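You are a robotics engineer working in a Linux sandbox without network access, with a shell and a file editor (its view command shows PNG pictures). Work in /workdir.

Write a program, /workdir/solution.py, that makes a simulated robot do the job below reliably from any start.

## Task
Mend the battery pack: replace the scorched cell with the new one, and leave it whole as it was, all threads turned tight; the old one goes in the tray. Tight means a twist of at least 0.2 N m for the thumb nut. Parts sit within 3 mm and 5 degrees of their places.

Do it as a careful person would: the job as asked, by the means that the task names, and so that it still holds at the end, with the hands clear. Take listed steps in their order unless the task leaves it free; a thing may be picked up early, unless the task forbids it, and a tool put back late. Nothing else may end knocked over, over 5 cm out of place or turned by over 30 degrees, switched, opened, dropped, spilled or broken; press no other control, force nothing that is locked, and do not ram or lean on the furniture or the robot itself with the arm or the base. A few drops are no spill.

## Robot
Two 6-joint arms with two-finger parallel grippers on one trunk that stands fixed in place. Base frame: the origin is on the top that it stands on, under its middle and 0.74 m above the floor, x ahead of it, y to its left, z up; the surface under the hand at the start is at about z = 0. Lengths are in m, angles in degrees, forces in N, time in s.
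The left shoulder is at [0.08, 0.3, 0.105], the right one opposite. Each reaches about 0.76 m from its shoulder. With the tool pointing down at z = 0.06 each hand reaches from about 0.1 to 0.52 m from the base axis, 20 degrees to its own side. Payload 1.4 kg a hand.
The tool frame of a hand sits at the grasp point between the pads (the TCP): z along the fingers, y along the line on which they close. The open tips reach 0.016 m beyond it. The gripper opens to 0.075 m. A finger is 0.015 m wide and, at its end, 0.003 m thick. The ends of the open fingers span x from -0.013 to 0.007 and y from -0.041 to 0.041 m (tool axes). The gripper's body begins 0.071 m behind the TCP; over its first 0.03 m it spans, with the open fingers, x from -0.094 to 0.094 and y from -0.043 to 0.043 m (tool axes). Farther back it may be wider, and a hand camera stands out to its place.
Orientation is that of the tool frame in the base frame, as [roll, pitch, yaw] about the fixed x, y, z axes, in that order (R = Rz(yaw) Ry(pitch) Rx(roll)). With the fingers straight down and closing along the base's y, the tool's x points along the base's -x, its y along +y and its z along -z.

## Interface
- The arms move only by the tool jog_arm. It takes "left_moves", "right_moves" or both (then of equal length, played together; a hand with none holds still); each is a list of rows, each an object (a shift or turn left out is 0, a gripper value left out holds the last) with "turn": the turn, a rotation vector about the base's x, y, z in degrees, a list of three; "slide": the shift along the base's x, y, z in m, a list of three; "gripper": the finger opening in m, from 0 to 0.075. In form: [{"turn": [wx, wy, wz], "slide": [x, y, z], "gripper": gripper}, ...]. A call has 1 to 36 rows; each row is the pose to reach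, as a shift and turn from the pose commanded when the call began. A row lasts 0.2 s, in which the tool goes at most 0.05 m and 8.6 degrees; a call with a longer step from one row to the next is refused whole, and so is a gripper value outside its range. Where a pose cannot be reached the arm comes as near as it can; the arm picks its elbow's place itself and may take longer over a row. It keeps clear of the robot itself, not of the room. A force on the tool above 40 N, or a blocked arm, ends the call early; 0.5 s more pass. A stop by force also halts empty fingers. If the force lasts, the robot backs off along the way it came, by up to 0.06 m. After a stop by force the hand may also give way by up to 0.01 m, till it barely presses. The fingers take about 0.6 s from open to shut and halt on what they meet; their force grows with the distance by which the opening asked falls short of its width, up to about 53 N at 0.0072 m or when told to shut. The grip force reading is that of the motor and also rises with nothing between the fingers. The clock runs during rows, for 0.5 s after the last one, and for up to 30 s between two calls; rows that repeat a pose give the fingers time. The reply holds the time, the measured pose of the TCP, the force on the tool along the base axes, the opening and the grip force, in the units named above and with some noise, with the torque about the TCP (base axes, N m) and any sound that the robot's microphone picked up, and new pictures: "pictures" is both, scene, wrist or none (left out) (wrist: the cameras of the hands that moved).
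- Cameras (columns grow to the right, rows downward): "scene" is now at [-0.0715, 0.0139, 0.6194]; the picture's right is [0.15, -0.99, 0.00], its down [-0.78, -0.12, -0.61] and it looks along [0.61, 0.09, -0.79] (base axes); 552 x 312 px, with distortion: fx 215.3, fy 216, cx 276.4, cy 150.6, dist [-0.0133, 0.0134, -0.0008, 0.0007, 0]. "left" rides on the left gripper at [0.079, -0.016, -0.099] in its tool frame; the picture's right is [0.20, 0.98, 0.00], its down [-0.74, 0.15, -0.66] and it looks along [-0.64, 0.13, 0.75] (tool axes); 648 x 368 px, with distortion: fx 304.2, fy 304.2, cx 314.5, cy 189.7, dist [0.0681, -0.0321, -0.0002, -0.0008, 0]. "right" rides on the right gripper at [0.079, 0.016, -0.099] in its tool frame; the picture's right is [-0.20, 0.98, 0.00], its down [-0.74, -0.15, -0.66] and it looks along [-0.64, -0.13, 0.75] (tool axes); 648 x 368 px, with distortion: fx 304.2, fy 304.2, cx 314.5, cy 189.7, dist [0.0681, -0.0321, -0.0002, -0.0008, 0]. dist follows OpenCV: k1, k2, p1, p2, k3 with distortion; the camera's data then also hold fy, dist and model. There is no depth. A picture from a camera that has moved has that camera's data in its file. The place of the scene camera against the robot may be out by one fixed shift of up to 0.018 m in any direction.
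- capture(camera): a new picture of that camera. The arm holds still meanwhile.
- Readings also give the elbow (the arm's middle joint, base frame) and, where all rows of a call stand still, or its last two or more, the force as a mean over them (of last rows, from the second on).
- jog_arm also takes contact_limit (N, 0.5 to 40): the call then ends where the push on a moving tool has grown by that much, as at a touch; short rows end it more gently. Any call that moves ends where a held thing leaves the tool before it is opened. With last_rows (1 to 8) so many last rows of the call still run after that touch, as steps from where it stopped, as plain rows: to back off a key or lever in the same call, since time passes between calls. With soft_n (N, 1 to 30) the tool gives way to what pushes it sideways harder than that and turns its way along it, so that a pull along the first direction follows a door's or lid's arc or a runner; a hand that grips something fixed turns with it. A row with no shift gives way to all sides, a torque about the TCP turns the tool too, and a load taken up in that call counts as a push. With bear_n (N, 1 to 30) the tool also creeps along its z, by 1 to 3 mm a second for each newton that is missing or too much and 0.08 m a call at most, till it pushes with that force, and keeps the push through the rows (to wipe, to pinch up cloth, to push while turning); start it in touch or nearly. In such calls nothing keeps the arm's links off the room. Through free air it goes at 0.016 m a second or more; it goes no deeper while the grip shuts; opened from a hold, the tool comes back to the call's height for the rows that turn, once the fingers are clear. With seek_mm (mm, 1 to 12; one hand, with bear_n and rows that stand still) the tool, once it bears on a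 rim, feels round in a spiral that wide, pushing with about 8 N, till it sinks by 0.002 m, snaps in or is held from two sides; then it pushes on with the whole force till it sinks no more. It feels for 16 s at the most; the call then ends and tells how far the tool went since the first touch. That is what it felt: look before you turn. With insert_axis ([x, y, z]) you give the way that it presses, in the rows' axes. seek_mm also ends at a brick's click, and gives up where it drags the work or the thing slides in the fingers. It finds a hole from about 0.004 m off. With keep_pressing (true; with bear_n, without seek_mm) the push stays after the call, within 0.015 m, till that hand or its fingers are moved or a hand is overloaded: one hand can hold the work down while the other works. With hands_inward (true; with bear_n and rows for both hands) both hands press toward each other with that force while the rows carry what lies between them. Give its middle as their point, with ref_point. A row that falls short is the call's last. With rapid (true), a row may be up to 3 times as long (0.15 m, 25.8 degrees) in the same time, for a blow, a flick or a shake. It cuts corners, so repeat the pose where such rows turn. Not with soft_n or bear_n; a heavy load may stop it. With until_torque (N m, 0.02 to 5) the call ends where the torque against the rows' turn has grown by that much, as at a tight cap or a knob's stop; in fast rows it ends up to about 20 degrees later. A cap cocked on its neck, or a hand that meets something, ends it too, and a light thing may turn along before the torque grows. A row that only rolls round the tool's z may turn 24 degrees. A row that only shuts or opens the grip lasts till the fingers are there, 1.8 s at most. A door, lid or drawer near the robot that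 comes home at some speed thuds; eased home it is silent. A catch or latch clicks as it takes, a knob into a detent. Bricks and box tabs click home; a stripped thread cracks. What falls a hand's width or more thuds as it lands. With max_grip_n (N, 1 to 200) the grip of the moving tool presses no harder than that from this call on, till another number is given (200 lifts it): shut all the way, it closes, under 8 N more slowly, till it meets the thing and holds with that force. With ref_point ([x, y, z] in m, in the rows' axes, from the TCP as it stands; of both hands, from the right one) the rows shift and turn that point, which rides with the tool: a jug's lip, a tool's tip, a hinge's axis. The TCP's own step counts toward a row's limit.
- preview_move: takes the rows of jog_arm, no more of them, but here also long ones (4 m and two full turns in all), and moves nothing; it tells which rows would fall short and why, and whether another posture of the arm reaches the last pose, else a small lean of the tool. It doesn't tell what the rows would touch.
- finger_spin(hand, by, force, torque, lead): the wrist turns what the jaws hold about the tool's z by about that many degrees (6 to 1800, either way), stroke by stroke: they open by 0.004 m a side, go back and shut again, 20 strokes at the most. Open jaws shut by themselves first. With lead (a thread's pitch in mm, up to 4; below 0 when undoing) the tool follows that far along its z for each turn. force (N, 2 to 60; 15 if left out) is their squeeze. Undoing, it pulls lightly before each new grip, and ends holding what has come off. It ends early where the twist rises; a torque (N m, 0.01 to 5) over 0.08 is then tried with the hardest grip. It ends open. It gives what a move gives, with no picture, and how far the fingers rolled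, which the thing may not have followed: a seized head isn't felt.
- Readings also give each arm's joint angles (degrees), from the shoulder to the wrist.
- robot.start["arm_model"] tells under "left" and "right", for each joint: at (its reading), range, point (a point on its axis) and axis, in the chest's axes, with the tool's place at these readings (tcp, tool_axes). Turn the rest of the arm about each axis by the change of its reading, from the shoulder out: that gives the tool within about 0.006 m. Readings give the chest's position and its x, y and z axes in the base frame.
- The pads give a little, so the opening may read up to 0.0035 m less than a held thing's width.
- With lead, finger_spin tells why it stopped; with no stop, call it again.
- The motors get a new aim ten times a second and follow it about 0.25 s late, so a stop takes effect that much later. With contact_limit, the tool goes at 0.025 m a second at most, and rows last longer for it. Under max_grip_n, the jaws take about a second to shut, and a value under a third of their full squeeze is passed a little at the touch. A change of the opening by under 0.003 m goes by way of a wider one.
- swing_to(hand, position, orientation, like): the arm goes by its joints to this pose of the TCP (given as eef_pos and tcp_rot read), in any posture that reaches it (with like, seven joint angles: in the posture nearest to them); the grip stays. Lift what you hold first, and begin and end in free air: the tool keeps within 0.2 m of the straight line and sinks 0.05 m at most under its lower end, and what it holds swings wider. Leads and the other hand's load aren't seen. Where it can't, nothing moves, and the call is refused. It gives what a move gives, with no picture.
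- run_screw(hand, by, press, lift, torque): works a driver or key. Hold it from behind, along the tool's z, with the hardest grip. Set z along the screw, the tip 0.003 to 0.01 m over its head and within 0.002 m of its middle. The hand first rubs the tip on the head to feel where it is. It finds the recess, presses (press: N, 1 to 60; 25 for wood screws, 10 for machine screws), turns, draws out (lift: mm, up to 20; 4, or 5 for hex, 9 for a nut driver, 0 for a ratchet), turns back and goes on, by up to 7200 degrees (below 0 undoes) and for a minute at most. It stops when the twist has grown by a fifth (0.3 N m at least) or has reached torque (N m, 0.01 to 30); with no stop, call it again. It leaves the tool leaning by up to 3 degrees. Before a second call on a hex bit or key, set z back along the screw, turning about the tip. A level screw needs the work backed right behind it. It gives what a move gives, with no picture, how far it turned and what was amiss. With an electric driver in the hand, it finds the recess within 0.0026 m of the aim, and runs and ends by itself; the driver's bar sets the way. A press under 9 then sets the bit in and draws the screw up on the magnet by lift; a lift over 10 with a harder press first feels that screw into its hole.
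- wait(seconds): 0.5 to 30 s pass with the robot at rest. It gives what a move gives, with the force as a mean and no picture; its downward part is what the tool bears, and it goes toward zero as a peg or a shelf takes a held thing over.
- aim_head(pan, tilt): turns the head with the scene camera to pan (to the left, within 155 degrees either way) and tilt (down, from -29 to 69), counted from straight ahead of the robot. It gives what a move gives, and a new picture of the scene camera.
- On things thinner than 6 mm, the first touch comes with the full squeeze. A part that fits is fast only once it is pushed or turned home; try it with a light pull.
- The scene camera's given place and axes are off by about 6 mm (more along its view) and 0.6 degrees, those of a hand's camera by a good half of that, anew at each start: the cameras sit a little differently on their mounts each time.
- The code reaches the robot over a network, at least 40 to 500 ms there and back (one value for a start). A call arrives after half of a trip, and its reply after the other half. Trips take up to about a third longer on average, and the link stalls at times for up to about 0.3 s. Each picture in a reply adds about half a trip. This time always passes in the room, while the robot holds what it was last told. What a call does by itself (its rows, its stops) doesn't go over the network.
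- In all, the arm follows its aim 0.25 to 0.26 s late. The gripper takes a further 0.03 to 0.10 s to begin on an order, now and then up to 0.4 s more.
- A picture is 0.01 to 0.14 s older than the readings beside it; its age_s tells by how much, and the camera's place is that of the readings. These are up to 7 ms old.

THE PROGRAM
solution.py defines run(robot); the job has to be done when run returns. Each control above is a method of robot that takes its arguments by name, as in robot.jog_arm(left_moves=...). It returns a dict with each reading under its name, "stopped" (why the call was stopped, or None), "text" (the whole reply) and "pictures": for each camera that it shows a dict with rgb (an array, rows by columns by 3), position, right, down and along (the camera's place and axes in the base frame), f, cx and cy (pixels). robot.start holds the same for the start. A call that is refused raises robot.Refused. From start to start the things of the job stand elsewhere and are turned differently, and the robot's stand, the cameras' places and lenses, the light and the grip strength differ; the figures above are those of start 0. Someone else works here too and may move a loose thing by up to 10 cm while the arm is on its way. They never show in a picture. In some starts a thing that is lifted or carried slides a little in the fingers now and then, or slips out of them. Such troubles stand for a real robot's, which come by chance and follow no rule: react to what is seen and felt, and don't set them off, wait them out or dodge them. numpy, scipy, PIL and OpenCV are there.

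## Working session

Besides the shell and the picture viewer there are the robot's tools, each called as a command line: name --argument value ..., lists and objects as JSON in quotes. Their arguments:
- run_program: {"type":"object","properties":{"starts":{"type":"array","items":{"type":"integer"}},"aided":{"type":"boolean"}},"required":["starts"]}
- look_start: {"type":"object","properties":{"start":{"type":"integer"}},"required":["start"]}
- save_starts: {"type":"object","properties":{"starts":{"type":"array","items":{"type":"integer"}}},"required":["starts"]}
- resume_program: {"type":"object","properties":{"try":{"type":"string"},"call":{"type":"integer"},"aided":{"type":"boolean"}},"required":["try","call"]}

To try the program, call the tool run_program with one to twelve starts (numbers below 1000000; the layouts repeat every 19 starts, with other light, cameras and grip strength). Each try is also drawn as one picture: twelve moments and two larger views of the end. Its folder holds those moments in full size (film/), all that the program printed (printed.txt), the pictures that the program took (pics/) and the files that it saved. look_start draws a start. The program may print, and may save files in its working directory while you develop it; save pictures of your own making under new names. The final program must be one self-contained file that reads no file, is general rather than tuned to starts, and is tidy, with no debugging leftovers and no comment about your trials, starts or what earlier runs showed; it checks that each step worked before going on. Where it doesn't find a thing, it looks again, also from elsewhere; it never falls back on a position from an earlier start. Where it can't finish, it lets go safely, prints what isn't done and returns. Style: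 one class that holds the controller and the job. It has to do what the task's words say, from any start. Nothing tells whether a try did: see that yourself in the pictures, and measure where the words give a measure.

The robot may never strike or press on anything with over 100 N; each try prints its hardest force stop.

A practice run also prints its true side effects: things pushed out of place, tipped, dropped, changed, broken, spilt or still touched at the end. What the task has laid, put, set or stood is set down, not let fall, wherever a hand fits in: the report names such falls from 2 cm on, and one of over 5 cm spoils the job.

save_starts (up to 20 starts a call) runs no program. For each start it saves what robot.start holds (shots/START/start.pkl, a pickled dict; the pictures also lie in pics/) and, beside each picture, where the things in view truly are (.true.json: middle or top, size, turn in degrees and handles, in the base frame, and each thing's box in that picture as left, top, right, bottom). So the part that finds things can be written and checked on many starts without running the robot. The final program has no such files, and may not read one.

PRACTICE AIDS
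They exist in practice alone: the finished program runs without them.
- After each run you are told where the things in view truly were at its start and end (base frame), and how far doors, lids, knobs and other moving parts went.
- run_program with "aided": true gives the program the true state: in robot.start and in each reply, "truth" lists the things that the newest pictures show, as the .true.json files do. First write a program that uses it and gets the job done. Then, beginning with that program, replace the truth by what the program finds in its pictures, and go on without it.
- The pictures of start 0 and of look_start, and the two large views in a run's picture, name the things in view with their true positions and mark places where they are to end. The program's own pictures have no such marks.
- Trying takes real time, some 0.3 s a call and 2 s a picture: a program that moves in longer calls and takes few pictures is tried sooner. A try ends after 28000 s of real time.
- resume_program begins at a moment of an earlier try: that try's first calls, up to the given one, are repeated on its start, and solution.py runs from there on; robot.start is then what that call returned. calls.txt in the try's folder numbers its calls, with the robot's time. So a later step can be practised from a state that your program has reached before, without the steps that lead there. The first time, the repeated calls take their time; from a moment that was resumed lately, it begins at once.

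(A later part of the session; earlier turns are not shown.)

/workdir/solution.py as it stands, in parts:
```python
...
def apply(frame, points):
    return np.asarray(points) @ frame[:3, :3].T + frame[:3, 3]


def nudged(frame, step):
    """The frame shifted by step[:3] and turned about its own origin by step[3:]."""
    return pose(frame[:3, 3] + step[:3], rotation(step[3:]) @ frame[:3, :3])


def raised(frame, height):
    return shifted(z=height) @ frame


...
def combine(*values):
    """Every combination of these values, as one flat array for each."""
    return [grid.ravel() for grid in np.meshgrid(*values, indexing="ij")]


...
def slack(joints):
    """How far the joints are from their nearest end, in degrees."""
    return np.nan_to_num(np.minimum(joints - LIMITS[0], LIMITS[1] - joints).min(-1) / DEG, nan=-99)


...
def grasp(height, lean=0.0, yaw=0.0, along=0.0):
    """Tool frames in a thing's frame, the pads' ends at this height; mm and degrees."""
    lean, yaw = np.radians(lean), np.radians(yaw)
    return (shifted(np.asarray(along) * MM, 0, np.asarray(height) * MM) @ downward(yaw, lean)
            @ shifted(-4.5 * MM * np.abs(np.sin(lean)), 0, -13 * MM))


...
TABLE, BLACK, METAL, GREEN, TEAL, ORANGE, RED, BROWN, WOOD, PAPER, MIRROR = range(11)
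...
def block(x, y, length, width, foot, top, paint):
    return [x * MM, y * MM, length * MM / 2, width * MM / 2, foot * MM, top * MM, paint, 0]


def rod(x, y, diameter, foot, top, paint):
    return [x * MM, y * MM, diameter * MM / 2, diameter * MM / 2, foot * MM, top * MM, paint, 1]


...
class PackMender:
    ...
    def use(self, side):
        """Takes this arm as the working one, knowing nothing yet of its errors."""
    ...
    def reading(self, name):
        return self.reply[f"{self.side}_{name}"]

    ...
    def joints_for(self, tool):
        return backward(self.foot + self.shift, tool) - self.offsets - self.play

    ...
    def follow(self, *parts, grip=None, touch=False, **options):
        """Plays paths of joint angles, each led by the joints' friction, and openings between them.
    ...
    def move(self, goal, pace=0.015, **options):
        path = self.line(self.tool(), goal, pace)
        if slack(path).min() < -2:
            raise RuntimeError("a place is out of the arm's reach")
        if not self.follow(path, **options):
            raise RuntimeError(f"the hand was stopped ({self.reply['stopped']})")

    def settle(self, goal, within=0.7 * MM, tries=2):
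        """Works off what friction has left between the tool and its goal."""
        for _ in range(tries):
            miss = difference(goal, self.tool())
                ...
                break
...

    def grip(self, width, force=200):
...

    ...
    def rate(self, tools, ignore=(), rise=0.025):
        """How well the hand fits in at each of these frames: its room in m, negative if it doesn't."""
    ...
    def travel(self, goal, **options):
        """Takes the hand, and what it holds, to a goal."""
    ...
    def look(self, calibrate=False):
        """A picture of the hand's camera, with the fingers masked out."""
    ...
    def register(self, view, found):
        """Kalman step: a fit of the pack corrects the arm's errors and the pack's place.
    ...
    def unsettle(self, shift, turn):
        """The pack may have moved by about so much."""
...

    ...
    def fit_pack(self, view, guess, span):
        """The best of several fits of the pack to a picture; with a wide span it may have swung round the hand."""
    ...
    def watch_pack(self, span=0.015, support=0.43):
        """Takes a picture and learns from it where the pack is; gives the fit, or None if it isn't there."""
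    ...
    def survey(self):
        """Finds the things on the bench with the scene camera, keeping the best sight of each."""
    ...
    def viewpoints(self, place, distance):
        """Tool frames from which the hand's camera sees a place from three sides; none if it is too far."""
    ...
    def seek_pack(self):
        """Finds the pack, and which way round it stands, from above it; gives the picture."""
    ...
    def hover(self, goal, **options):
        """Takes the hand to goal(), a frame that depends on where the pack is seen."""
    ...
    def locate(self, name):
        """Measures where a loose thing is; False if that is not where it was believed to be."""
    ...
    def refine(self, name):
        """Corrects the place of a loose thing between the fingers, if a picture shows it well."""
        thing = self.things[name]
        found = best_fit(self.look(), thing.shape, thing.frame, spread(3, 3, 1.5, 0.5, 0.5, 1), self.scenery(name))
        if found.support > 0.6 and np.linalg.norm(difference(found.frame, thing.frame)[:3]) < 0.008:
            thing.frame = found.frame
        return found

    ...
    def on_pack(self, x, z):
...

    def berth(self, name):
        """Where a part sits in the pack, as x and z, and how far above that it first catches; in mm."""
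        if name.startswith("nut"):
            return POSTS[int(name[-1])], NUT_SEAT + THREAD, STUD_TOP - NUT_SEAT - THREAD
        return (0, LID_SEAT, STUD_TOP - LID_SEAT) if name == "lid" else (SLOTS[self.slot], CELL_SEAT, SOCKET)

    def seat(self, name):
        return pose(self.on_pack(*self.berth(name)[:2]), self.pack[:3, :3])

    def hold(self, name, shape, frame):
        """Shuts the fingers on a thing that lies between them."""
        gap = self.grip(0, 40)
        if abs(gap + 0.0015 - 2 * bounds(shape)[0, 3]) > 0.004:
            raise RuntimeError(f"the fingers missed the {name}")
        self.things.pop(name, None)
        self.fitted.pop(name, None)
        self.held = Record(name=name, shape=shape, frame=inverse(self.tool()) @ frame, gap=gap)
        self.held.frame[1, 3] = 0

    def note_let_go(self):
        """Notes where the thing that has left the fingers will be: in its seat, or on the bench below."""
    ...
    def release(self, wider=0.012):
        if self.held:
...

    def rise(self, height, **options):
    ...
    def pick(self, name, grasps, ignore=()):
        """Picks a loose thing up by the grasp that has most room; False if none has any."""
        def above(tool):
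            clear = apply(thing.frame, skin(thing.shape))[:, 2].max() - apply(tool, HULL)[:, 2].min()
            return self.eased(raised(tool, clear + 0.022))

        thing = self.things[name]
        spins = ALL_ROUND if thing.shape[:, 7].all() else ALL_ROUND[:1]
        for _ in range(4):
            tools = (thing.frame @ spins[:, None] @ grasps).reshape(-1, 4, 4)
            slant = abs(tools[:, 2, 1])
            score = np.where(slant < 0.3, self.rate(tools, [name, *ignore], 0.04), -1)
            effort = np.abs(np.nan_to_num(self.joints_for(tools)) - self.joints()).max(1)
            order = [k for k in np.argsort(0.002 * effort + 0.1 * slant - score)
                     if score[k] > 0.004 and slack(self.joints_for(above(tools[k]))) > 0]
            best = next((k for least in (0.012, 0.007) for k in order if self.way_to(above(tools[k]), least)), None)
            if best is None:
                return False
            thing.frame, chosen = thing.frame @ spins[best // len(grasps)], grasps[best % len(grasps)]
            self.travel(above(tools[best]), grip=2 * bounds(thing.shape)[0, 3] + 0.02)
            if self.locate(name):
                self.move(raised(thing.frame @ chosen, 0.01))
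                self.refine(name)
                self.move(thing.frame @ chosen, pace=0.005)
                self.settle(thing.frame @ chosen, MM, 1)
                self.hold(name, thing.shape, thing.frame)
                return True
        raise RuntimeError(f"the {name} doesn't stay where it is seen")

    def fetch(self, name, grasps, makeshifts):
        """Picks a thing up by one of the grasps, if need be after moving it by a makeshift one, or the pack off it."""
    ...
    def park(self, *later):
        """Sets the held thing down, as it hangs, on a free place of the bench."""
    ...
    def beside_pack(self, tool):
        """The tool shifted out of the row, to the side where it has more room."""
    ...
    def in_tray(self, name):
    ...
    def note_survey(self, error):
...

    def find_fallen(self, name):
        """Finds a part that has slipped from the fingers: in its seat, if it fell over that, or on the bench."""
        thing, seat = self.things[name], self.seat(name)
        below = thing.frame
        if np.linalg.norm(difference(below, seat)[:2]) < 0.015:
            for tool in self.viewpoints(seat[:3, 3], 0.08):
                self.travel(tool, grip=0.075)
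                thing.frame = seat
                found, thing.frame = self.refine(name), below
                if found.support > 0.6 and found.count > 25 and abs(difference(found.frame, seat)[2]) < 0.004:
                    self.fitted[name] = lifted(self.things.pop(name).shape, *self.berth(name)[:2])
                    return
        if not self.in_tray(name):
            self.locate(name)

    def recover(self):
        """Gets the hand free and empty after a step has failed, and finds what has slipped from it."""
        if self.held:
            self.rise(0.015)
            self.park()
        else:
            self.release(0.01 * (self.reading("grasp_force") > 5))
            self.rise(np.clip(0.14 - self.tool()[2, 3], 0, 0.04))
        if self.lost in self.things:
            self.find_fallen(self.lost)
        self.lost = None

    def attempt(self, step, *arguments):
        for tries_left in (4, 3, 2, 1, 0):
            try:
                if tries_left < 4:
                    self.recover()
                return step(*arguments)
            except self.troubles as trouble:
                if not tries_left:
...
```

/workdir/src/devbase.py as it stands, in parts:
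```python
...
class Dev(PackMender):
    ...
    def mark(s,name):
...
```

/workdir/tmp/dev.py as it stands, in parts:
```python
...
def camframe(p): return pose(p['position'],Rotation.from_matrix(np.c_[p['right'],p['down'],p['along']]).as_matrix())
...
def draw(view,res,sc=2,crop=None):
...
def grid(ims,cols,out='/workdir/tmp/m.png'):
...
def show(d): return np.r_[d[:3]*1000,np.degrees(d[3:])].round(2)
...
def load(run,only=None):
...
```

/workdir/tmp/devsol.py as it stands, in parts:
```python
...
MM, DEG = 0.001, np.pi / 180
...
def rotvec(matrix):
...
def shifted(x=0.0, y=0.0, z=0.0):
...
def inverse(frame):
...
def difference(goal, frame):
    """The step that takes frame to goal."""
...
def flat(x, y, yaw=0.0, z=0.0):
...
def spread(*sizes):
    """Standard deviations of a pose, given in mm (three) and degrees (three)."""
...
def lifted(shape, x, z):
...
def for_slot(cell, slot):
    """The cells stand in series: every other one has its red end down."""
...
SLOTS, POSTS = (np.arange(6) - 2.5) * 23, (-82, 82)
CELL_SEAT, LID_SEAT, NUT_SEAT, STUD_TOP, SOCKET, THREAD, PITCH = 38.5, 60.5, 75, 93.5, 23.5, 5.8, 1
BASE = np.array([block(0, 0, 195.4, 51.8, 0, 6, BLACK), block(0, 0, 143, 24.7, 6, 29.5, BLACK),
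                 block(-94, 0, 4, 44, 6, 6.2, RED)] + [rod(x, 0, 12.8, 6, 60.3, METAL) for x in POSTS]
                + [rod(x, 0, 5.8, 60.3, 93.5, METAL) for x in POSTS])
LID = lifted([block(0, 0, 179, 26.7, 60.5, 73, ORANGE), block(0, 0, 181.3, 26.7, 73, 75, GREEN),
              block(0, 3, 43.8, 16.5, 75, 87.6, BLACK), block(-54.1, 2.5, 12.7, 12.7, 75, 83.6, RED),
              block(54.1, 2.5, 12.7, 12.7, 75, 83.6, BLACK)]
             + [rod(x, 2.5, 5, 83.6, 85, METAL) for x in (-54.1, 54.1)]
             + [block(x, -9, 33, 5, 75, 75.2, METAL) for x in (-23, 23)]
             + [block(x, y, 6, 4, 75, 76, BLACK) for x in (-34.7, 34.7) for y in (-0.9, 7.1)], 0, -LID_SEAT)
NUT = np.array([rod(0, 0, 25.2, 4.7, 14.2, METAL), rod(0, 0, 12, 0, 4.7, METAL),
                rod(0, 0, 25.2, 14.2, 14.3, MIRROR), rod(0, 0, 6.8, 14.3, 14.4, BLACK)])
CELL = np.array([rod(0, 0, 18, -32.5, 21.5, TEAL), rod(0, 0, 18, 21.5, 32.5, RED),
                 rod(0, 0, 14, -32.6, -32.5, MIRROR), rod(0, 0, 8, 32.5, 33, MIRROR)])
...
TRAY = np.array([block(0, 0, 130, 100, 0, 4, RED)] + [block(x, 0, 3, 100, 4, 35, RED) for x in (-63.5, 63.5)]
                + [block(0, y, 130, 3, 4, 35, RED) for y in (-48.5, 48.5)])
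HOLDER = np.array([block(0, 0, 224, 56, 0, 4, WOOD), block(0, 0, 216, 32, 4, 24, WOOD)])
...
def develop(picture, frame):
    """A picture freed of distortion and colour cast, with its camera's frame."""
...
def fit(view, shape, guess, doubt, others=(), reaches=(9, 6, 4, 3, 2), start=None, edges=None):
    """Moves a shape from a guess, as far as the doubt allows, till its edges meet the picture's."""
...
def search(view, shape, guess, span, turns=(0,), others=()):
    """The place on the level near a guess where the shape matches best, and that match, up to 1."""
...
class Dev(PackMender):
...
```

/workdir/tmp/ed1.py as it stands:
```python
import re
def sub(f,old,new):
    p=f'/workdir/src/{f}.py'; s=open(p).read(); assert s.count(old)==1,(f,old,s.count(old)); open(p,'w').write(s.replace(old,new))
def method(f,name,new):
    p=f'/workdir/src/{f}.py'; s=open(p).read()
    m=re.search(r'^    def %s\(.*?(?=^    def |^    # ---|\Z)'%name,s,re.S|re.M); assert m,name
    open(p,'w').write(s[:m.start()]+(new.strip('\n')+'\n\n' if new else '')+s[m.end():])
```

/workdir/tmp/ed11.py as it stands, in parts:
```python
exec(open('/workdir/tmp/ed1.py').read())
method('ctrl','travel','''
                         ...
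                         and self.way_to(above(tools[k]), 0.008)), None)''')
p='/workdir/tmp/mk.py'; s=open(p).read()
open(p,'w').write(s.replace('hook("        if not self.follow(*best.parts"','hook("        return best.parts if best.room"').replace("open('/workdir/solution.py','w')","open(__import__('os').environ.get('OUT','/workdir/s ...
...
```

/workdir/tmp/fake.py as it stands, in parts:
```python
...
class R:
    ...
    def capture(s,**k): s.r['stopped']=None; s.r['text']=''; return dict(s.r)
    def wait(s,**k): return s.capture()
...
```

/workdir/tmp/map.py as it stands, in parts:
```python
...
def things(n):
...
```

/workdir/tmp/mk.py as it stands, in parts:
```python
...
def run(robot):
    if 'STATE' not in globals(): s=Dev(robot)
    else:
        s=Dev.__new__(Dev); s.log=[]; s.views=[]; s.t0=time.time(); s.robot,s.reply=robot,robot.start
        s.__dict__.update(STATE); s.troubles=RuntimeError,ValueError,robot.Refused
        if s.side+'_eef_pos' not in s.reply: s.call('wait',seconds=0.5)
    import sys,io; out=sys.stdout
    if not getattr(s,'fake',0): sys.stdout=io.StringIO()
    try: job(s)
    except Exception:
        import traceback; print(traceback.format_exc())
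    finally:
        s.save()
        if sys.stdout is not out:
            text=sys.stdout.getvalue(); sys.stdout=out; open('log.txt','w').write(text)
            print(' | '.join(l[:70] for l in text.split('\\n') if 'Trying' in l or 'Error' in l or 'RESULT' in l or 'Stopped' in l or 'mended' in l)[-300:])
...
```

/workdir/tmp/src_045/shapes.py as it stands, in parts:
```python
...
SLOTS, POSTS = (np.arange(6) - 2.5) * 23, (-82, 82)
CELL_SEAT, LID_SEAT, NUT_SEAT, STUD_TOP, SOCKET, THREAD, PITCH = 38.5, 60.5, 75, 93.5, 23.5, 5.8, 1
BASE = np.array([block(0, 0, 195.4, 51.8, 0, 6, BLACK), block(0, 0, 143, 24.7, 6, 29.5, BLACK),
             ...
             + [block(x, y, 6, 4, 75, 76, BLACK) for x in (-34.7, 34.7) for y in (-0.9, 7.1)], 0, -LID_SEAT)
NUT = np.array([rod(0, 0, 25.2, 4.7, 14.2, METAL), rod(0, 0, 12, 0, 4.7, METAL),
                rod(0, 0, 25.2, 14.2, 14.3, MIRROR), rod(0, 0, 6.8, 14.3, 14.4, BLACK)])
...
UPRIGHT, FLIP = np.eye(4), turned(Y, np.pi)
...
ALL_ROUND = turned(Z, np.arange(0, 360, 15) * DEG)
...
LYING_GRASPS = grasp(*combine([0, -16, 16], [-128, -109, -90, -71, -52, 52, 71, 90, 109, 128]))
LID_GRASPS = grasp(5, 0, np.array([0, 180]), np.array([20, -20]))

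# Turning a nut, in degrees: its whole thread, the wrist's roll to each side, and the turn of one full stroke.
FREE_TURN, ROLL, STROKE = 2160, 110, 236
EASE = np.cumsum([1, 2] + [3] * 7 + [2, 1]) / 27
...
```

```bash
cd /workdir; cat > tmp/a79.py <<'E'
exec(open('/workdir/tmp/dev.py').read())
import json
def get(run,n):
    import glob
    f=glob.glob(f'/workdir/runs/{run}/pics/{n:03d}_[lr]*.png')[0]
    p=json.load(open(f[:-3]+'json')); p['rgb']=cv2.imread(f)[:,:,::-1].copy(); return develop(p,camframe(p))
shape=np.vstack([BASE,lifted(LID,0,LID_SEAT),lifted(NUT,-82,NUT_SEAT)]+[lifted(for_slot(CELL,k),x,CELL_SEAT) for k,x in enumerate(SLOTS)])
ims=[]
if __name__=='__main__':
  for n in (291,303,338,340):
    v=get('048_start79',n)
    best=None
    for z in (-0.01,0,0.01):
        g=search(v,shape,flat(0.3,-0.27,-45*DEG,z),0.06,np.arange(-5,6)*4*DEG)[0]
        f=fit(v,shape,g,spread(12,12,12,4,4,5),reaches=(14,9,6,4,3,2))
        if best is None or f.count>best.count: best=f
    f=best; print(n,'cam',(v.frame[:3,3]*1000).round(),'pack %.2f'%f.support,f.count,(f.frame[:3,3]*1000).round(1),np.degrees(rotvec(f.frame[:3,:3])).round(1)); res=[f]
    if n==303:
        g=f.frame@shifted(0.082,0,0.081+0.026)
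        for dx,dy,dz in((0,0,0),(5,0,0),(-5,0,0),(0,5,0),(0,-5,0),(0,0,-5)):
            h=fit(v,NUT,g@shifted(dx*MM,dy*MM,dz*MM),spread(8,8,8,3,3,0.1),[(shape,f.frame)]); print('  nut %.2f'%h.support,h.count,show(difference(inverse(f.frame)@h.frame,shifted(0.082,0,0.081+0.026))))
        res.append(h)
    ims.append(draw(v,res,1.3))
  grid(ims,2)
E
python3 tmp/a79.py
```

```text
291 cam [ 312. -274.  195.] pack 0.90 405 [ 313.7 -270.4   -2.9] [ -3.    1.5 -39.1]
303 cam [ 375. -242.  230.] pack 0.83 350 [ 296.5 -266.4    3.2] [  1.   3. -39.]
  nut 0.82 131 [-1.88  1.29  3.23  1.93 -0.74  0.1 ]
  nut 0.81 128 [-1.83  0.48  2.4   0.89  1.74  0.05]
  nut 0.82 131 [-1.9   1.31  3.25  1.94 -0.73  0.1 ]
  nut 0.26 45 [-3.12  7.69  8.29 -1.61  1.25 -0.09]
  nut 0.82 132 [-1.86  1.25  3.17  1.87 -0.76  0.1 ]
  nut 0.74 118 [-1.75  0.73  2.92 -0.8  -1.01 -0.04]
338 cam [ 391. -404.  215.] pack 0.49 393 [ 314.4 -263.5   -1.9] [ -2.4   2.8 -32.6]
340 cam [ 415. -384.  216.] pack 0.76 591 [ 315.6 -265.1    0.4] [ -2.4   2.8 -32.5]
```

View /workdir/tmp/m.png

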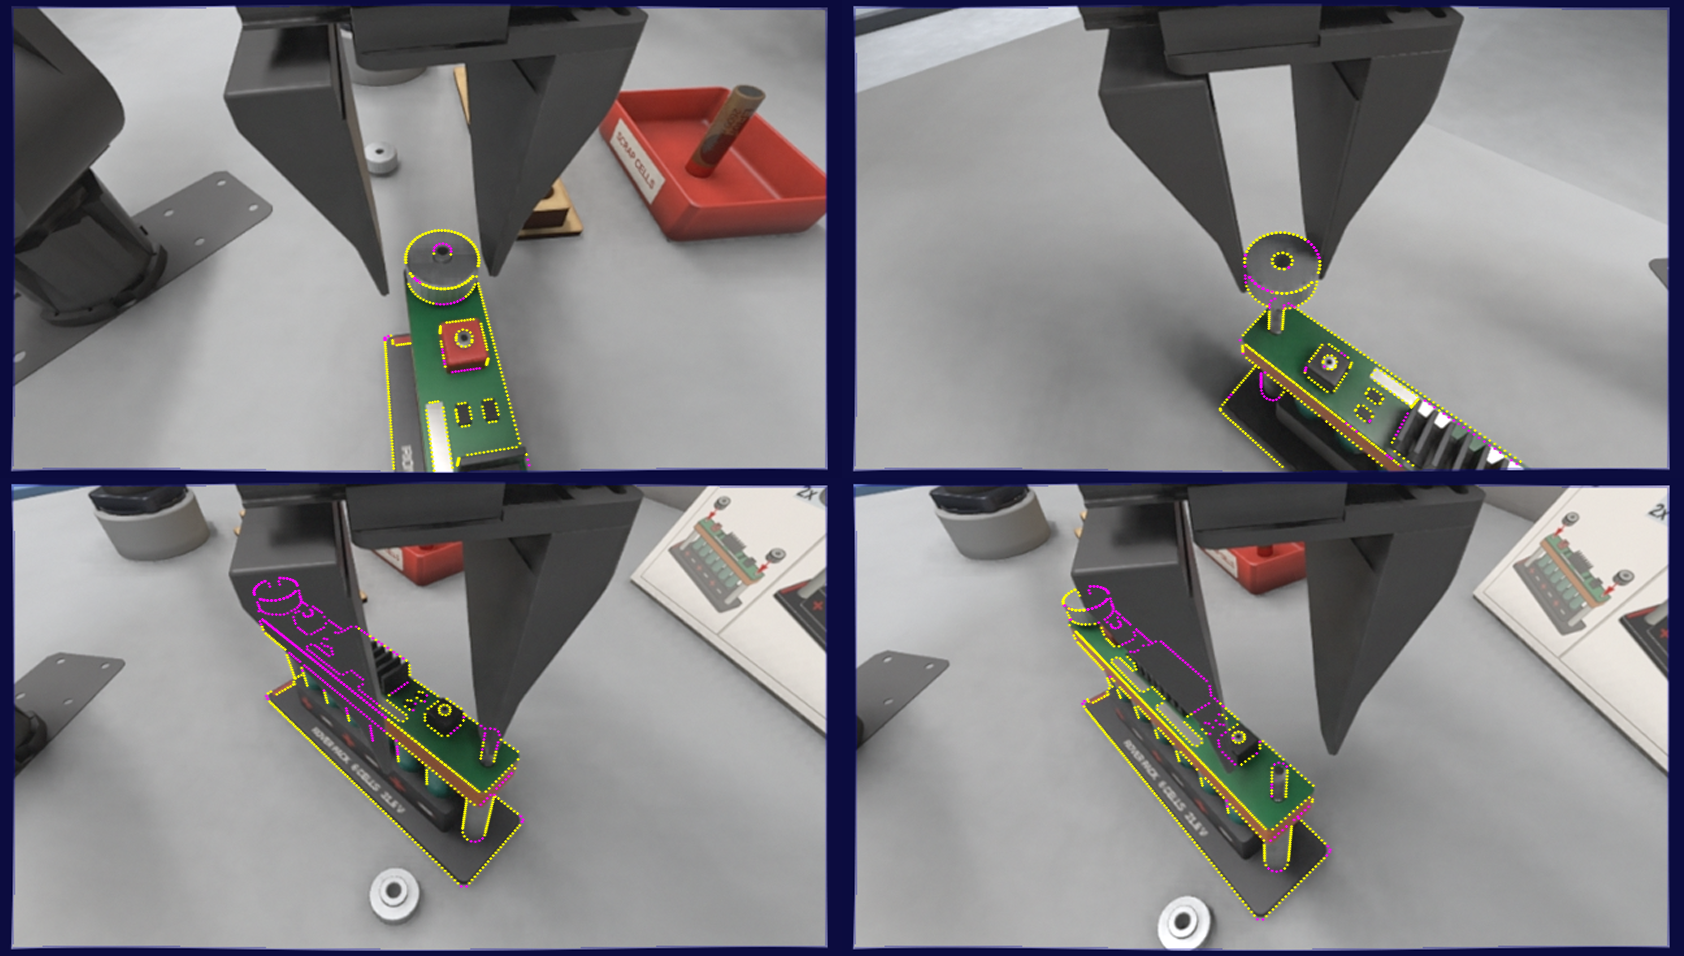

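```bash
cd /workdir; grep -n "def grasp" -A8 src/*.py; sed -n 1,14p src/job.py; grep -n '"lid"\|LID\b' src/*.py | cut -c1-150
```

```text
src/kin.py:61:def grasp(height, lean=0.0, yaw=0.0, along=0.0):
src/kin.py-62-    """Tool frames in a thing's frame, the pads' ends at this height; mm and degrees."""
src/kin.py-63-    lean, yaw = np.radians(lean), np.radians(yaw)
src/kin.py-64-    return (shifted(np.asarray(along) * MM, 0, np.asarray(height) * MM) @ downward(yaw, lean)
src/kin.py-65-            @ shifted(-4.5 * MM * np.abs(np.sin(lean)), 0, -13 * MM))
    def fit_pack(self, view, guess, span):
        """The best of several fits of the pack to a picture; with a wide span it may have swung round the hand."""
        def starts():
            yield guess
            if wide:
                yield from swung(guess, self.tool()[:3, 3], np.radians([-21, -7, -14, -28, 7, 16, 26]))
            yield search(view, shape, guess, span, np.arange(-2 - 3 * wide, 3 + 3 * wide) * 5 * DEG, self.load())[0]
            for x, y in ((8, 0), (-8, 0), (0, 8), (0, -8), (16, 0), (-16, 0)):
                yield guess @ shifted(x * MM, y * MM)

        wide = span > 0.03
        shape, doubt = self.pack_shape(), 3 * self.pack_doubt() + np.diag(spread(12, 12, 0, 0, 0, 5) ** 2)
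        fits = (fit(view, shape, guess, doubt, self.load(), start=start) for start in starts())
        return best_of(fits, 0.75 if wide else 0.78)
src/ctrl.py:24:        self.fitted = {"base": BASE, "lid": lifted(LID, 0, LID_SEAT)}
src/job.py:93:                guess = scan(view, self.pack_shape(), ORANGE if "lid" in self.fitted else TEAL,
src/job.py:177:        return (0, LID_SEAT, STUD_TOP - LID_SEAT) if name == "lid" else (SLOTS[self.slot], CELL_SEAT, SOCKET)
src/job.py:310:        scale = [1, 1, 0, 0, 0, 0.15 * (name == "lid")]
src/job.py:343:        height, leans, clear = (LID_SEAT + 5, np.arange(-20, 31, 10), 0.04) if "lid" in self.fitted else (23, [0], 0.07)
src/job.py:382:        passing = ["pack", "new cell", "lid", "nut 0", "nut 1"]
src/job.py:508:        if "lid" in self.fitted:
src/job.py:509:            self.take("lid", LID, LID_GRASPS)
src/job.py:514:        if "lid" in self.fitted:
src/job.py:516:        fitting = slack(self.joints_for(raised(self.seat("lid") @ LID_GRASPS, 0.04))) > 2
src/job.py:517:        self.fetch("lid", LID_GRASPS[fitting], grasp(5, *combine(np.arange(-20, 41, 10), [0, 180])))
src/job.py:518:        self.hover(lambda: self.beside_pack(raised(self.seat("lid"), 0.042) @ inverse(self.held.frame)))
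src/job.py:519:        above = raised(self.seat("lid"), 0.04) @ inverse(self.held.frame)
src/shapes.py:62:LID = lifted([block(0, 0, 179, 26.7, 60.5, 73, ORANGE), block(0, 0, 181.3, 26.7, 73, 75, GREEN),
src/shapes.py:103:         "new": (TEAL, CELL_RESTS), "old": (BROWN, CELL_RESTS[::2]), "lid": (GREEN, [UPRIGHT]),
```

```bash
cd /workdir; python3 - <<'E'
import glob,re,collections
C=collections.defaultdict(list)
for f in sorted(glob.glob('runs/03[5-9]_start*/log.txt')+glob.glob('runs/04*_start*/log.txt')):
    cur=None;n=0
    for l in open(f):
        if 'MARK' in l:
            if cur and cur.startswith('fit_'): C[cur[:7]].append(n)
            cur=l.split('MARK ')[1].strip(); n=0
        elif ' touch ' in l: n+=1
for k,v in C.items(): print(k,sorted(collections.Counter(v).items()))
E
sed -n '/MARK fit_nut 1/,/MARK run_nut_down 1/p' runs/041_start54/log.txt | cut -c1-170
```

```text
fit_new [(0, 2), (3, 23), (5, 3), (7, 1), (17, 1)]
fit_lid [(0, 1), (3, 22), (5, 1), (8, 1), (15, 1), (21, 1), (54, 1)]
fit_nut [(0, 2), (3, 39), (4, 2), (5, 1), (6, 1), (9, 1), (11, 1)]
#245 t=753 r=1222 MARK fit_nut 1
#246 t=759 r=1225 travel to [ 180. -120.   52.] [ 63.  -4. 124.  58.   1. -23.] room 19 miss [ 1.5 -1.  -1.4 -0.1 -0.1 -0. ]
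#247 t=759 r=1228 sight nut 1  True 0.80 102 [-0.   0.2  0.3  0.   0.  -0. ] at [ 180.  -119.8    0.3]
#248 t=762 r=1230 move [ 180.  -119.8   33.8] miss [-0.6  0.5  0.   0.1 -0.   0.1] F [-0.2, -0.5, -2.8]
#249 t=762 r=1231 refine nut 1 0.89 130 [-0.3 -0.4  0.1  0.2 -0.  -0. ]
#250 t=764 r=1232 move [ 179.7 -120.3   23.9] miss [ 0.1  0.3 -0.4 -0.1 -0.  -0. ] F [-0.3, -1.4, -0.3]
#251 t=766 r=1234 grip 0.000 tool [ 179.6 -120.7   24.3] F [-1.3, -1.2, 0.1] [-0.01, -0.01, 0.03] gap 0.0235 37.1
#252 t=774 r=1243 travel to [ 298. -311.  131.] [-11.  -3. 105.  75.  -0.  45.] room 13 miss [-0.1  0.4  0.6  0.7 -0.3 -0.3]
#253 t=774 r=1244 in hand nut 1 0.87 93 [ 0.8 -0.1 -0.7  0.   3.3 -0. ] [ 0.5 -0.1 23.1]
#253 t=774 r=1245 pack 0.93 310 [-1.1 -2.3 -1.8 -0.4  0.6 -0.1] off [ 0.4 -0.3  2.4 -0.3 -3.9] at [ 301.5 -229.6] -91.7
#254 t=777 r=1248 move [ 298.7 -310.8  120.6] miss [-0.  -2.4  0.2 -0.8 -0.1  0.2] F [0.1, -0.5, -0.4]
#255 t=778 r=1249 move [ 298.7 -310.8  120.6] miss [ 0.4  0.4  0.4  0.2 -0.1  0. ] F [1.7, -1.2, -0.8]
#256 t=779 r=1250 move [ 298.7 -310.8  120.6] miss [-0.3  0.9  0.5  0.1  0.   0.2] F [-0.3, 0.5, -0.8]
#257 t=781 r=1253 touch [ 298.7 -310.8  108.6] miss [-0.1  0.1 -0.7 -0.   0.1 -0.1] F [0.2, 1.0, 0.0]
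#258 t=783 r=1257 touch [ 298.9 -310.9   98.9] miss [ 0.4  0.  -5.3  0.1  0.2 -0.3] F [0.0, 0.5, 1.7]
#259 t=784 r=1260 touch [ 298.5 -310.9  103.2] miss [-0.   0.5 -1.4 -0.   0.   0. ] F [2.8, -0.9, 1.4]
#260 t=786 r=1262 grip 0.036 tool [ 298.5 -311.1  104.5] F [0.7, -0.5, 0.0] [-0.02, 0.03, -0.01] gap 0.0356 0.1
#261 t=787 r=1263 move [ 298.5 -311.1  126.5] miss [-0.8  0.1  0.3  0.   0.1 -0.1] F [0.8, 1.0, -0.5]
#261 t=787 r=1263 MARK run_nut_down 1
```

```bash
cd /workdir; cp -r src tmp/src_048; python3 - <<'E'
exec(open('/workdir/tmp/ed1.py').read())
sub('shapes','CELL_SEAT, LID_SEAT, NUT_SEAT, STUD_TOP, SOCKET, THREAD, PITCH = 38.5, 60.5, 75, 93.5, 23.5, 5.8, 1',
 'CELL_SEAT, LID_SEAT, BOARD_SEAT, NUT_SEAT, STUD_TOP, SOCKET, THREAD, PITCH = 38.5, 60.5, 73, 75, 93.5, 23.5, 5.8, 1')
s=open('src/shapes.py').read()
a=s.index('LID = lifted(['); b=s.index('NUT = np.array')
s=s[:a]+'''# The loose parts; the first solid of each is the one that the fingers close on.
SPACER = np.array([block(0, 0, 179, 26.7, 0, 12.5, ORANGE)])
BOARD = np.array([block(0, 3, 43.8, 16.5, 2, 14.6, BLACK), block(0, 0, 181.3, 26.7, 0, 2, GREEN),
                  block(-54.1, 2.5, 12.7, 12.7, 2, 10.6, RED), block(54.1, 2.5, 12.7, 12.7, 2, 10.6, BLACK)]
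                 + [rod(x, 2.5, 5, 10.6, 12, METAL) for x in (-54.1, 54.1)]
                 + [block(x, -9, 33, 5, 2, 2.2, METAL) for x in (-23, 23)]
                 + [block(x, y, 6, 4, 2, 3, BLACK) for x in (-34.7, 34.7) for y in (-0.9, 7.1)])
LID = np.vstack([SPACER, lifted(BOARD, 0, BOARD_SEAT - LID_SEAT)])
'''+s[b:]
open('src/shapes.py','w').write(s)
sub('shapes','LID_GRASPS = grasp(5, 0, np.array([0, 180]), np.array([20, -20]))\n','''LID_GRASPS = grasp(5, 0, np.array([0, 180]), np.array([20, -20]))
LID_MAKESHIFTS = grasp(5, *combine(np.arange(-20, 41, 10), [0, 180]))
BOARD_GRASPS, BOARD_MAKESHIFTS = shifted(0, 3 * MM, 3 * MM) @ grasp(5, 0, np.array([0, 180])), shifted(0, 3 * MM, 3 * MM) @ LID_MAKESHIFTS
''')
sub('shapes','''"lid": (GREEN, [UPRIGHT]),
         "nut": (METAL, [UPRIGHT])}''','''"lid": (GREEN, [UPRIGHT]),
         "board": (GREEN, [UPRIGHT, raised(UPRIGHT, SPACER[0, 5])]), "spacer": (ORANGE, [UPRIGHT]),
         "nut": (METAL, [UPRIGHT])}''')
method('job','berth','''
    def berth(self, name):
        """Where a part sits in the pack, as x and z, and how far above that it first catches; in mm."""
        if name.endswith("cell"):
            return SLOTS[self.slot], CELL_SEAT, SOCKET
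        x, z = (POSTS[int(name[-1])], NUT_SEAT + THREAD) if name.startswith("nut") else \\
            (0, BOARD_SEAT if name == "board" else LID_SEAT)
        return x, z, STUD_TOP - z
''')
method('job','hold','''
    def hold(self, name, shape, frame):
        """Shuts the fingers on a thing that lies between them."""
        gap = self.grip(0, 40)
        if abs(gap + 0.0015 - 2 * shape[0, 3]) > 0.004:
            raise RuntimeError(f"the fingers missed the {name}")
        self.things.pop(name, None)
        self.fitted.pop(name, None)
        self.held = Record(name=name, shape=shape, frame=inverse(self.tool()) @ frame, gap=gap)
        self.held.frame[1, 3] -= apply(self.held.frame, shape[0, 1] * Y)[1]
''')
sub('job','''            score = np.where(slant < 0.3, self.rate(tools, [name, *ignore], 0.04), -1)''','''            score = np.where(slant < 0.3, self.rate(tools, ignore, 0.04), -1)''')
sub('job','''        thing = self.things[name]
        spins = ALL_ROUND if''','''        thing, ignore = self.things[name], [name, *ignore] + ["spacer"] * (name == "board")
        spins = ALL_ROUND if''')
method('job','insert','''
    def feel_in(self, turn):
        """Feels the held part, turned so, into the mouth of its seat, at the likeliest spots first; gives the goal."""
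        name = self.held.name
        mouth, across = self.berth(name)[2] * MM, np.arange(-4, 4.1, 0.25) * MM
        spots = np.stack(combine(across, across, [0], [0], [0], np.linspace(-1.5, 1.5, 13) * DEG), -1)
        chance = np.exp(-np.linalg.norm(spots * [1, 1, 0, 0, 0, 0.2], axis=1) / MM)
        scale = [1, 1, 0, 0, 0, 0.15 * (not self.held.shape[0, 7])]
        for _ in range(10):
            goal = self.seat(name) @ turn @ inverse(self.held.frame)
            aim = nudged(goal, spots[chance.argmax()])
            self.move(raised(aim, mouth + 4 * MM), pace=0.008)
            self.settle(raised(aim, mouth + 4 * MM), 0.5 * MM)
            self.move(raised(aim, mouth - 8 * MM), pace=0.003, touch=True)
            reached = difference(self.tool(), goal)
            if reached[2] < mouth - 4.5 * MM:
                return nudged(goal, reached * np.sign(scale))
            chance *= 1 - 0.95 * np.exp(-(np.linalg.norm((spots - reached) * scale, axis=1) / (1.1 * MM)) ** 4)
            self.move(raised(aim, mouth + 8 * MM), pace=0.008)
            self.unsettle(0.002, 1.5)
            self.watch_pack(support=0.68)
        raise RuntimeError(f"the {name} doesn't go in")

    def on_stud(self):
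        """Whether the held nut is seen round its stud, and not beside it."""
        self.unsettle(0.002, 1.5)
        return self.watch_pack(0.04) and \\
            np.linalg.norm(difference(self.tool() @ self.held.frame, self.seat(self.held.name))[:2]) < 0.005

    def insert(self, turn):
        """Lowers the held part, turned so, into its seat, swaying it where it sticks, and lets it go."""
        name, goal = self.held.name, self.feel_in(turn)
        for sway in (2 * MM, 4 * MM, None):
            self.move(raised(goal, -5 * MM), pace=0.004, touch=True)
            if difference(self.tool(), goal)[2] < 3 * MM:
                self.move(raised(self.tool(), -MM), touch=True)
                if name.startswith("nut") and not self.on_stud():
                    break
                return self.release()
            if sway:
                angle = np.arange(1, 17) * np.pi / 4
                ring = shifted(np.cos(angle) * sway, np.sin(angle) * sway) @ raised(self.tool(), -2 * MM)
                self.follow(self.joints_for(ring), touch=True)
        self.move(raised(self.tool(), (self.berth(name)[2] + 8) * MM - difference(self.tool(), goal)[2]), pace=0.005)
        self.unsettle(0.006, 4)
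        raise RuntimeError(f"the {name} doesn't go home")
''')
method('job','fit_lid','''
    def part_lid(self):
        """Takes the lid on the bench as two things from now on, as they may have shifted on each other."""
        frame = self.things.pop("lid").frame
        self.things["spacer"] = Record(shape=SPACER, frame=frame)
        self.things["board"] = Record(shape=BOARD, frame=raised(frame, SPACER[0, 5]))

    def fit_over_studs(self, name, grasps, makeshifts):
        mouth = self.berth(name)[2] * MM
        self.fetch(name, grasps[slack(self.joints_for(raised(self.seat(name) @ grasps, mouth + 7 * MM))) > 2], makeshifts)
        self.hover(lambda: self.beside_pack(raised(self.seat(name), mouth + 9 * MM) @ inverse(self.held.frame)))
        above = raised(self.seat(name), mouth + 7 * MM) @ inverse(self.held.frame)
        self.move(above, pace=0.008)
        self.settle(above, 2 * MM, 1)
        self.watch_pack(support=0.68)
        self.insert(UPRIGHT)
        self.rise(0.035)

    def fit_lid(self):
        """Fits spacer and board together or, if they are parted, one by one, the board by its heat sink."""
        if "lid" in self.things:
            self.fit_over_studs("lid", LID_GRASPS, LID_MAKESHIFTS)
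        if "spacer" in self.things:
            if self.things["board"].frame[2, 3] > SPACER[0, 5] / 2:
                self.fetch("board", np.vstack([BOARD_GRASPS, BOARD_MAKESHIFTS]), BOARD_MAKESHIFTS)
                self.park(BOARD_GRASPS)
            self.fit_over_studs("spacer", LID_GRASPS, LID_MAKESHIFTS)
        if "board" in self.things:
            self.fit_over_studs("board", BOARD_GRASPS, BOARD_MAKESHIFTS)
        if "board" in self.fitted:
            self.fitted["lid"] = np.vstack([self.fitted.pop("spacer"), self.fitted.pop("board")])
''')
method('job','find_fallen','''
    def seek_in_seat(self, name):
        """Looks whether a part that has slipped from the fingers over its seat has fallen into it."""
        thing, seat = self.things[name], self.seat(name)
        below = thing.frame
        if np.linalg.norm(difference(below, seat)[:2]) < 0.015:
            for tool in self.viewpoints(seat[:3, 3], 0.08):
                self.travel(tool, grip=0.075)
                thing.frame = seat
                found, thing.frame = self.refine(name), below
                if found.support > 0.6 and found.count > 25 and abs(difference(found.frame, seat)[2]) < 0.004:
                    self.fitted[name] = lifted(self.things.pop(name).shape, *self.berth(name)[:2])
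                    return
''')
method('job','recover','''
    def recover(self):
        """Gets the hand free and empty after a step has failed, and finds what has slipped from it."""
        name = self.held.name if self.held else self.lost
        if self.held:
            self.rise(0.015)
            self.park()
        else:
            self.release(0.01 * (self.reading("grasp_force") > 5))
            self.rise(np.clip(0.14 - self.tool()[2, 3], 0, 0.04))
        if self.lost in self.things:
            self.seek_in_seat(self.lost)
        if name == "lid" and name in self.things:
            self.part_lid()
            name = "board"
        if self.lost and name in self.things and not self.in_tray(name):
            self.locate(name)
        self.lost = None
''')
E
cat > tmp/e20.py <<'E'
class Proxy:
    def __init__(p,robot,side):
        p.r=robot; p.Refused=robot.Refused
        p.start={**robot.wait(seconds=0.5)}
        pics={}
        for c in('left','right'): pics.update(robot.capture(camera=c)['pictures'])
        p.start['pictures']=pics; p.start['truth']=robot.capture(camera='scene').get('truth',[])
    def __getattr__(p,k): return getattr(p.r,k)
def from_truth(s,side,lid=False):
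    s.use(side); T=s.robot.start['truth']; print([(t['name'],t.get('centre')) for t in T])
    fr=lambda t: flat(*t['centre'][:2],t['yaw']*DEG)
    if not lid:
        for k in('lid','nut 0','nut 1'): del s.fitted[k]
    s.slot=3; s.undone=[FREE_TURN]*2
    s.release(0.07); s.survey(); s.note_survey(np.zeros(3)); s.things.pop('new cell',None)
    k=0
    for t in T:
        if 'base' in t['name']: s.pack=fr(t)
        if 'board' in t['name'] and not lid: s.things['lid']=Record(shape=LID,frame=fr(t))
        if 'nut' in t['name'] and t['centre'][2]<0.03: s.things[f'nut {k}']=Record(shape=NUT,frame=fr(t)); k+=1
    s.look(calibrate=True); s.seek_pack()
    for tool in s.viewpoints(s.on_pack(0,60),0.08)[1:]:
        s.travel(tool); view=s.look(calibrate=True); found=s.fit_pack(view,s.pack,0.025)
        if found.support>0.6: s.register(view,found)
    s.mark('ready')
def job(s):
    from_truth(s,'right')
    s.part_lid(); s.attempt(s.fit_lid); s.attempt(s.fit_nut,0); s.attempt(s.fit_nut,1)
E
python3 - <<'E'
s=open('/workdir/tmp/mk.py').read()
s=s.replace("if 'STATE' not in globals(): s=Dev(robot)","if 'STATE' not in globals(): s=Dev(Proxy(robot,None) if 'Proxy' in globals() else robot)")
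open('/workdir/tmp/mk.py','w').write(s)
E
python3 tmp/mk.py tmp/e20.py; python3 -c "
exec(open('solution.py').read()); print(LID.shape, BOARD_GRASPS.shape, BOARD_MAKESHIFTS.shape)"
```

```text
(13, 8) (2, 4, 4) (14, 4, 4)
```

resume_program --try "048_start87" --call 195 --aided true

```text
start 87: the program ran to its end; ended at 630 s after 6 calls; force stops 0; side effects: none; picture: runs/049_start87/film.png
truly, at the start (base frame, m): pack base middle [0.449, -0.249, 0.047], turned -14.0 degrees; cell middle [0.393, -0.234, 0.038], turned -14.0 degrees; cell middle [0.415, -0.24, 0.038], turned -14.0 degrees; cell middle [0.438, -0.246, 0.038], turned -14.0 degrees; cell middle [0.345, -0.171, 0.033], turned -47.0 degrees; cell middle [0.482, -0.257, 0.038], turned -14.0 degrees; cell middle [0.505, -0.263, 0.038], turned -14.0 degrees; cell spacer middle [0.449, -0.249, 0.067], turned -14.0 degrees; contact board middle [0.449, -0.249, 0.081], turned -14.0 degrees; thumb nut middle [0.369, -0.228, 0.083], turned -14.0 degrees; thumb nut middle [0.528, -0.269, 0.083], turned -14.0 degrees; scorched cell middle [0.46, -0.251, 0.038], turned -14.0 degrees; pack scrap top [0.332, -0.023, 0.004], turned 122.0 degrees; tray middle [0.332, -0.023, 0.018], turned 122.0 degrees; cell holder middle [0.134, 0.007, 0.012], turned -45.0 degrees; leaflet middle [0.604, -0.022, 0.133], turned -48.0 degrees
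truly, at the end (base frame, m): pack base middle [0.328, -0.255, 0.047], turned -9.0 degrees; cell middle [0.339, -0.256, 0.039], turned 47.0 degrees; cell middle [0.363, -0.26, 0.039], turned -8.0 degrees; cell middle [0.385, -0.263, 0.039], turned -8.0 degrees; cell spacer middle [0.108, -0.136, 0.006], turned 162.0 degrees; contact board middle [0.118, -0.139, 0.02], turned 163.0 degrees; thumb nut middle [0.398, -0.399, 0.008], turned -116.0 degrees; thumb nut middle [0.401, -0.141, 0.008], turned -64.0 degrees; scorched cell middle [0.332, -0.026, 0.037], turned 122.0 degrees; pack scrap top [0.332, -0.023, 0.004], turned 122.0 degrees; cell holder middle [0.134, 0.007, 0.012], turned -45.0 degrees; tray middle [0.332, -0.023, 0.018], turned 122.0 degrees; leaflet middle [0.604, -0.022, 0.133], turned -48.0 degrees
IndexError: index 0 is out of bounds for axis 0 with size 0
```

```bash
cd /workdir; cut -c1-220 runs/049_start87/log.txt | tail -30
```

```text
[('pack base', [0.328, -0.255, 0.047]), ('cell', [0.339, -0.256, 0.039]), ('cell', [0.363, -0.26, 0.039]), ('cell', [0.385, -0.263, 0.039]), ('cell spacer', [0.108, -0.136, 0.006]), ('contact board', [0.118, -0.139, 0.02
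#1 t=629 r=1 grip 0.075 tool [ 105.1 -131.2  143.4] F [-0.6, 0.0, -0.7] [-0.01, -0.03, 0.0] gap 0.075 0.0
    truth base(328,-255,47 y-9 t0) cell(339,-256,39 y47 t180) cell(363,-260,39 y-8 t0) cell(385,-263,39 y-8 t180) spacer(108,-136,6 y162 t0) board(118,-139,20 y163 t0) nut(398,-399,8 y-116 t0) nut(401,-141,8 y-64 t0) old
Traceback (most recent call last):
  File "solution.py", line 1937, in run
    try: job(s)
         ~~~^^^
  File "solution.py", line 1926, in job
    from_truth(s,'right')
    ~~~~~~~~~~^^^^^^^^^^^
  File "solution.py", line 1914, in from_truth
    s.release(0.07); s.survey(); s.note_survey(np.zeros(3)); s.things.pop('new cell',None)
                     ~~~~~~~~^^
  File "solution.py", line 1897, in survey
    super().survey(); print(s.tag(),'survey',' '.join('%s %.2f (%d,%d y%d)'%(k,t.score,*t.frame[:2,3]*1000,heading(t.frame)/DEG) for k,t in s.surveyed.items()))
    ~~~~~~~~~~~~~~^^
  File "solution.py", line 1001, in survey
    frame, score = scan(view, shape, paint, rests[:1])
                   ~~~~^^^^^^^^^^^^^^^^^^^^^^^^^^^^^^^
  File "solution.py", line 583, in scan
    height = rests[0][2, 3] + shape[shape[:, 6] == paint][0, 4:6].mean() * rests[0][2, 2]
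                              ~~~~~~~~~~~~~~~~~~~~~~~~~~~^^^^^^^^
IndexError: index 0 is out of bounds for axis 0 with size 0

#2 t=629 r=2 MARK end
```

```bash
cd /workdir; python3 - <<'E'
s=open('/workdir/tmp/e20.py').read()
s=s.replace("""    if not lid:
        for k in('lid','nut 0','nut 1'): del s.fitted[k]
""","").replace("    k=0\n","""    k=0
    if not lid:
        for q in('lid','nut 0','nut 1'): del s.fitted[q]
""").replace("        if 'base' in t['name']: s.pack=fr(t)\n","""        if 'base' in t['name']: s.pack=fr(t)
        if t['name']=='tray': s.things['tray']=Record(shape=TRAY,frame=fr(t))
        if 'holder' in t['name']: s.things['holder']=Record(shape=HOLDER,frame=fr(t))
""")
open('/workdir/tmp/e20.py','w').write(s)
E
python3 tmp/mk.py tmp/e20.py
```

```text
(no output)
```

resume_program --try "048_start87" --call 195 --aided true

```text
start 87: the program ran to its end; ended at 900 s after 113 calls; force stops 0; side effects: none; picture: runs/050_start87/film.png
truly, at the start (base frame, m): pack base middle [0.449, -0.249, 0.047], turned -14.0 degrees; cell middle [0.393, -0.234, 0.038], turned -14.0 degrees; cell middle [0.415, -0.24, 0.038], turned -14.0 degrees; cell middle [0.438, -0.246, 0.038], turned -14.0 degrees; cell middle [0.345, -0.171, 0.033], turned -47.0 degrees; cell middle [0.482, -0.257, 0.038], turned -14.0 degrees; cell middle [0.505, -0.263, 0.038], turned -14.0 degrees; cell spacer middle [0.449, -0.249, 0.067], turned -14.0 degrees; contact board middle [0.449, -0.249, 0.081], turned -14.0 degrees; thumb nut middle [0.369, -0.228, 0.083], turned -14.0 degrees; thumb nut middle [0.528, -0.269, 0.083], turned -14.0 degrees; scorched cell middle [0.46, -0.251, 0.038], turned -14.0 degrees; pack scrap top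 [0.332, -0.023, 0.004], turned 122.0 degrees; tray middle [0.332, -0.023, 0.018], turned 122.0 degrees; cell holder middle [0.134, 0.007, 0.012], turned -45.0 degrees; leaflet middle [0.604, -0.022, 0.133], turned -48.0 degrees
truly, at the end (base frame, m): pack base middle [0.328, -0.254, 0.047], turned -9.0 degrees; cell middle [0.339, -0.256, 0.039], turned 47.0 degrees; cell middle [0.362, -0.259, 0.039], turned -8.0 degrees; cell middle [0.385, -0.263, 0.039], turned -8.0 degrees; cell spacer middle [0.328, -0.254, 0.067], turned -9.0 degrees; contact board middle [0.327, -0.254, 0.081], turned -9.0 degrees; thumb nut middle [0.247, -0.242, 0.089], turned 26.0 degrees; thumb nut middle [0.409, -0.266, 0.089], turned -108.0 degrees; scorched cell middle [0.332, -0.026, 0.037], turned 122.0 degrees; pack scrap top [0.332, -0.023, 0.004], turned 122.0 degrees; tray middle [0.332, -0.023, 0.018], turned 122.0 degrees; leaflet middle [0.604, -0.022, 0.133], turned -48.0 degrees; cell holder middle [0.134, 0.007, 0.012], turned -45.0 degrees
```

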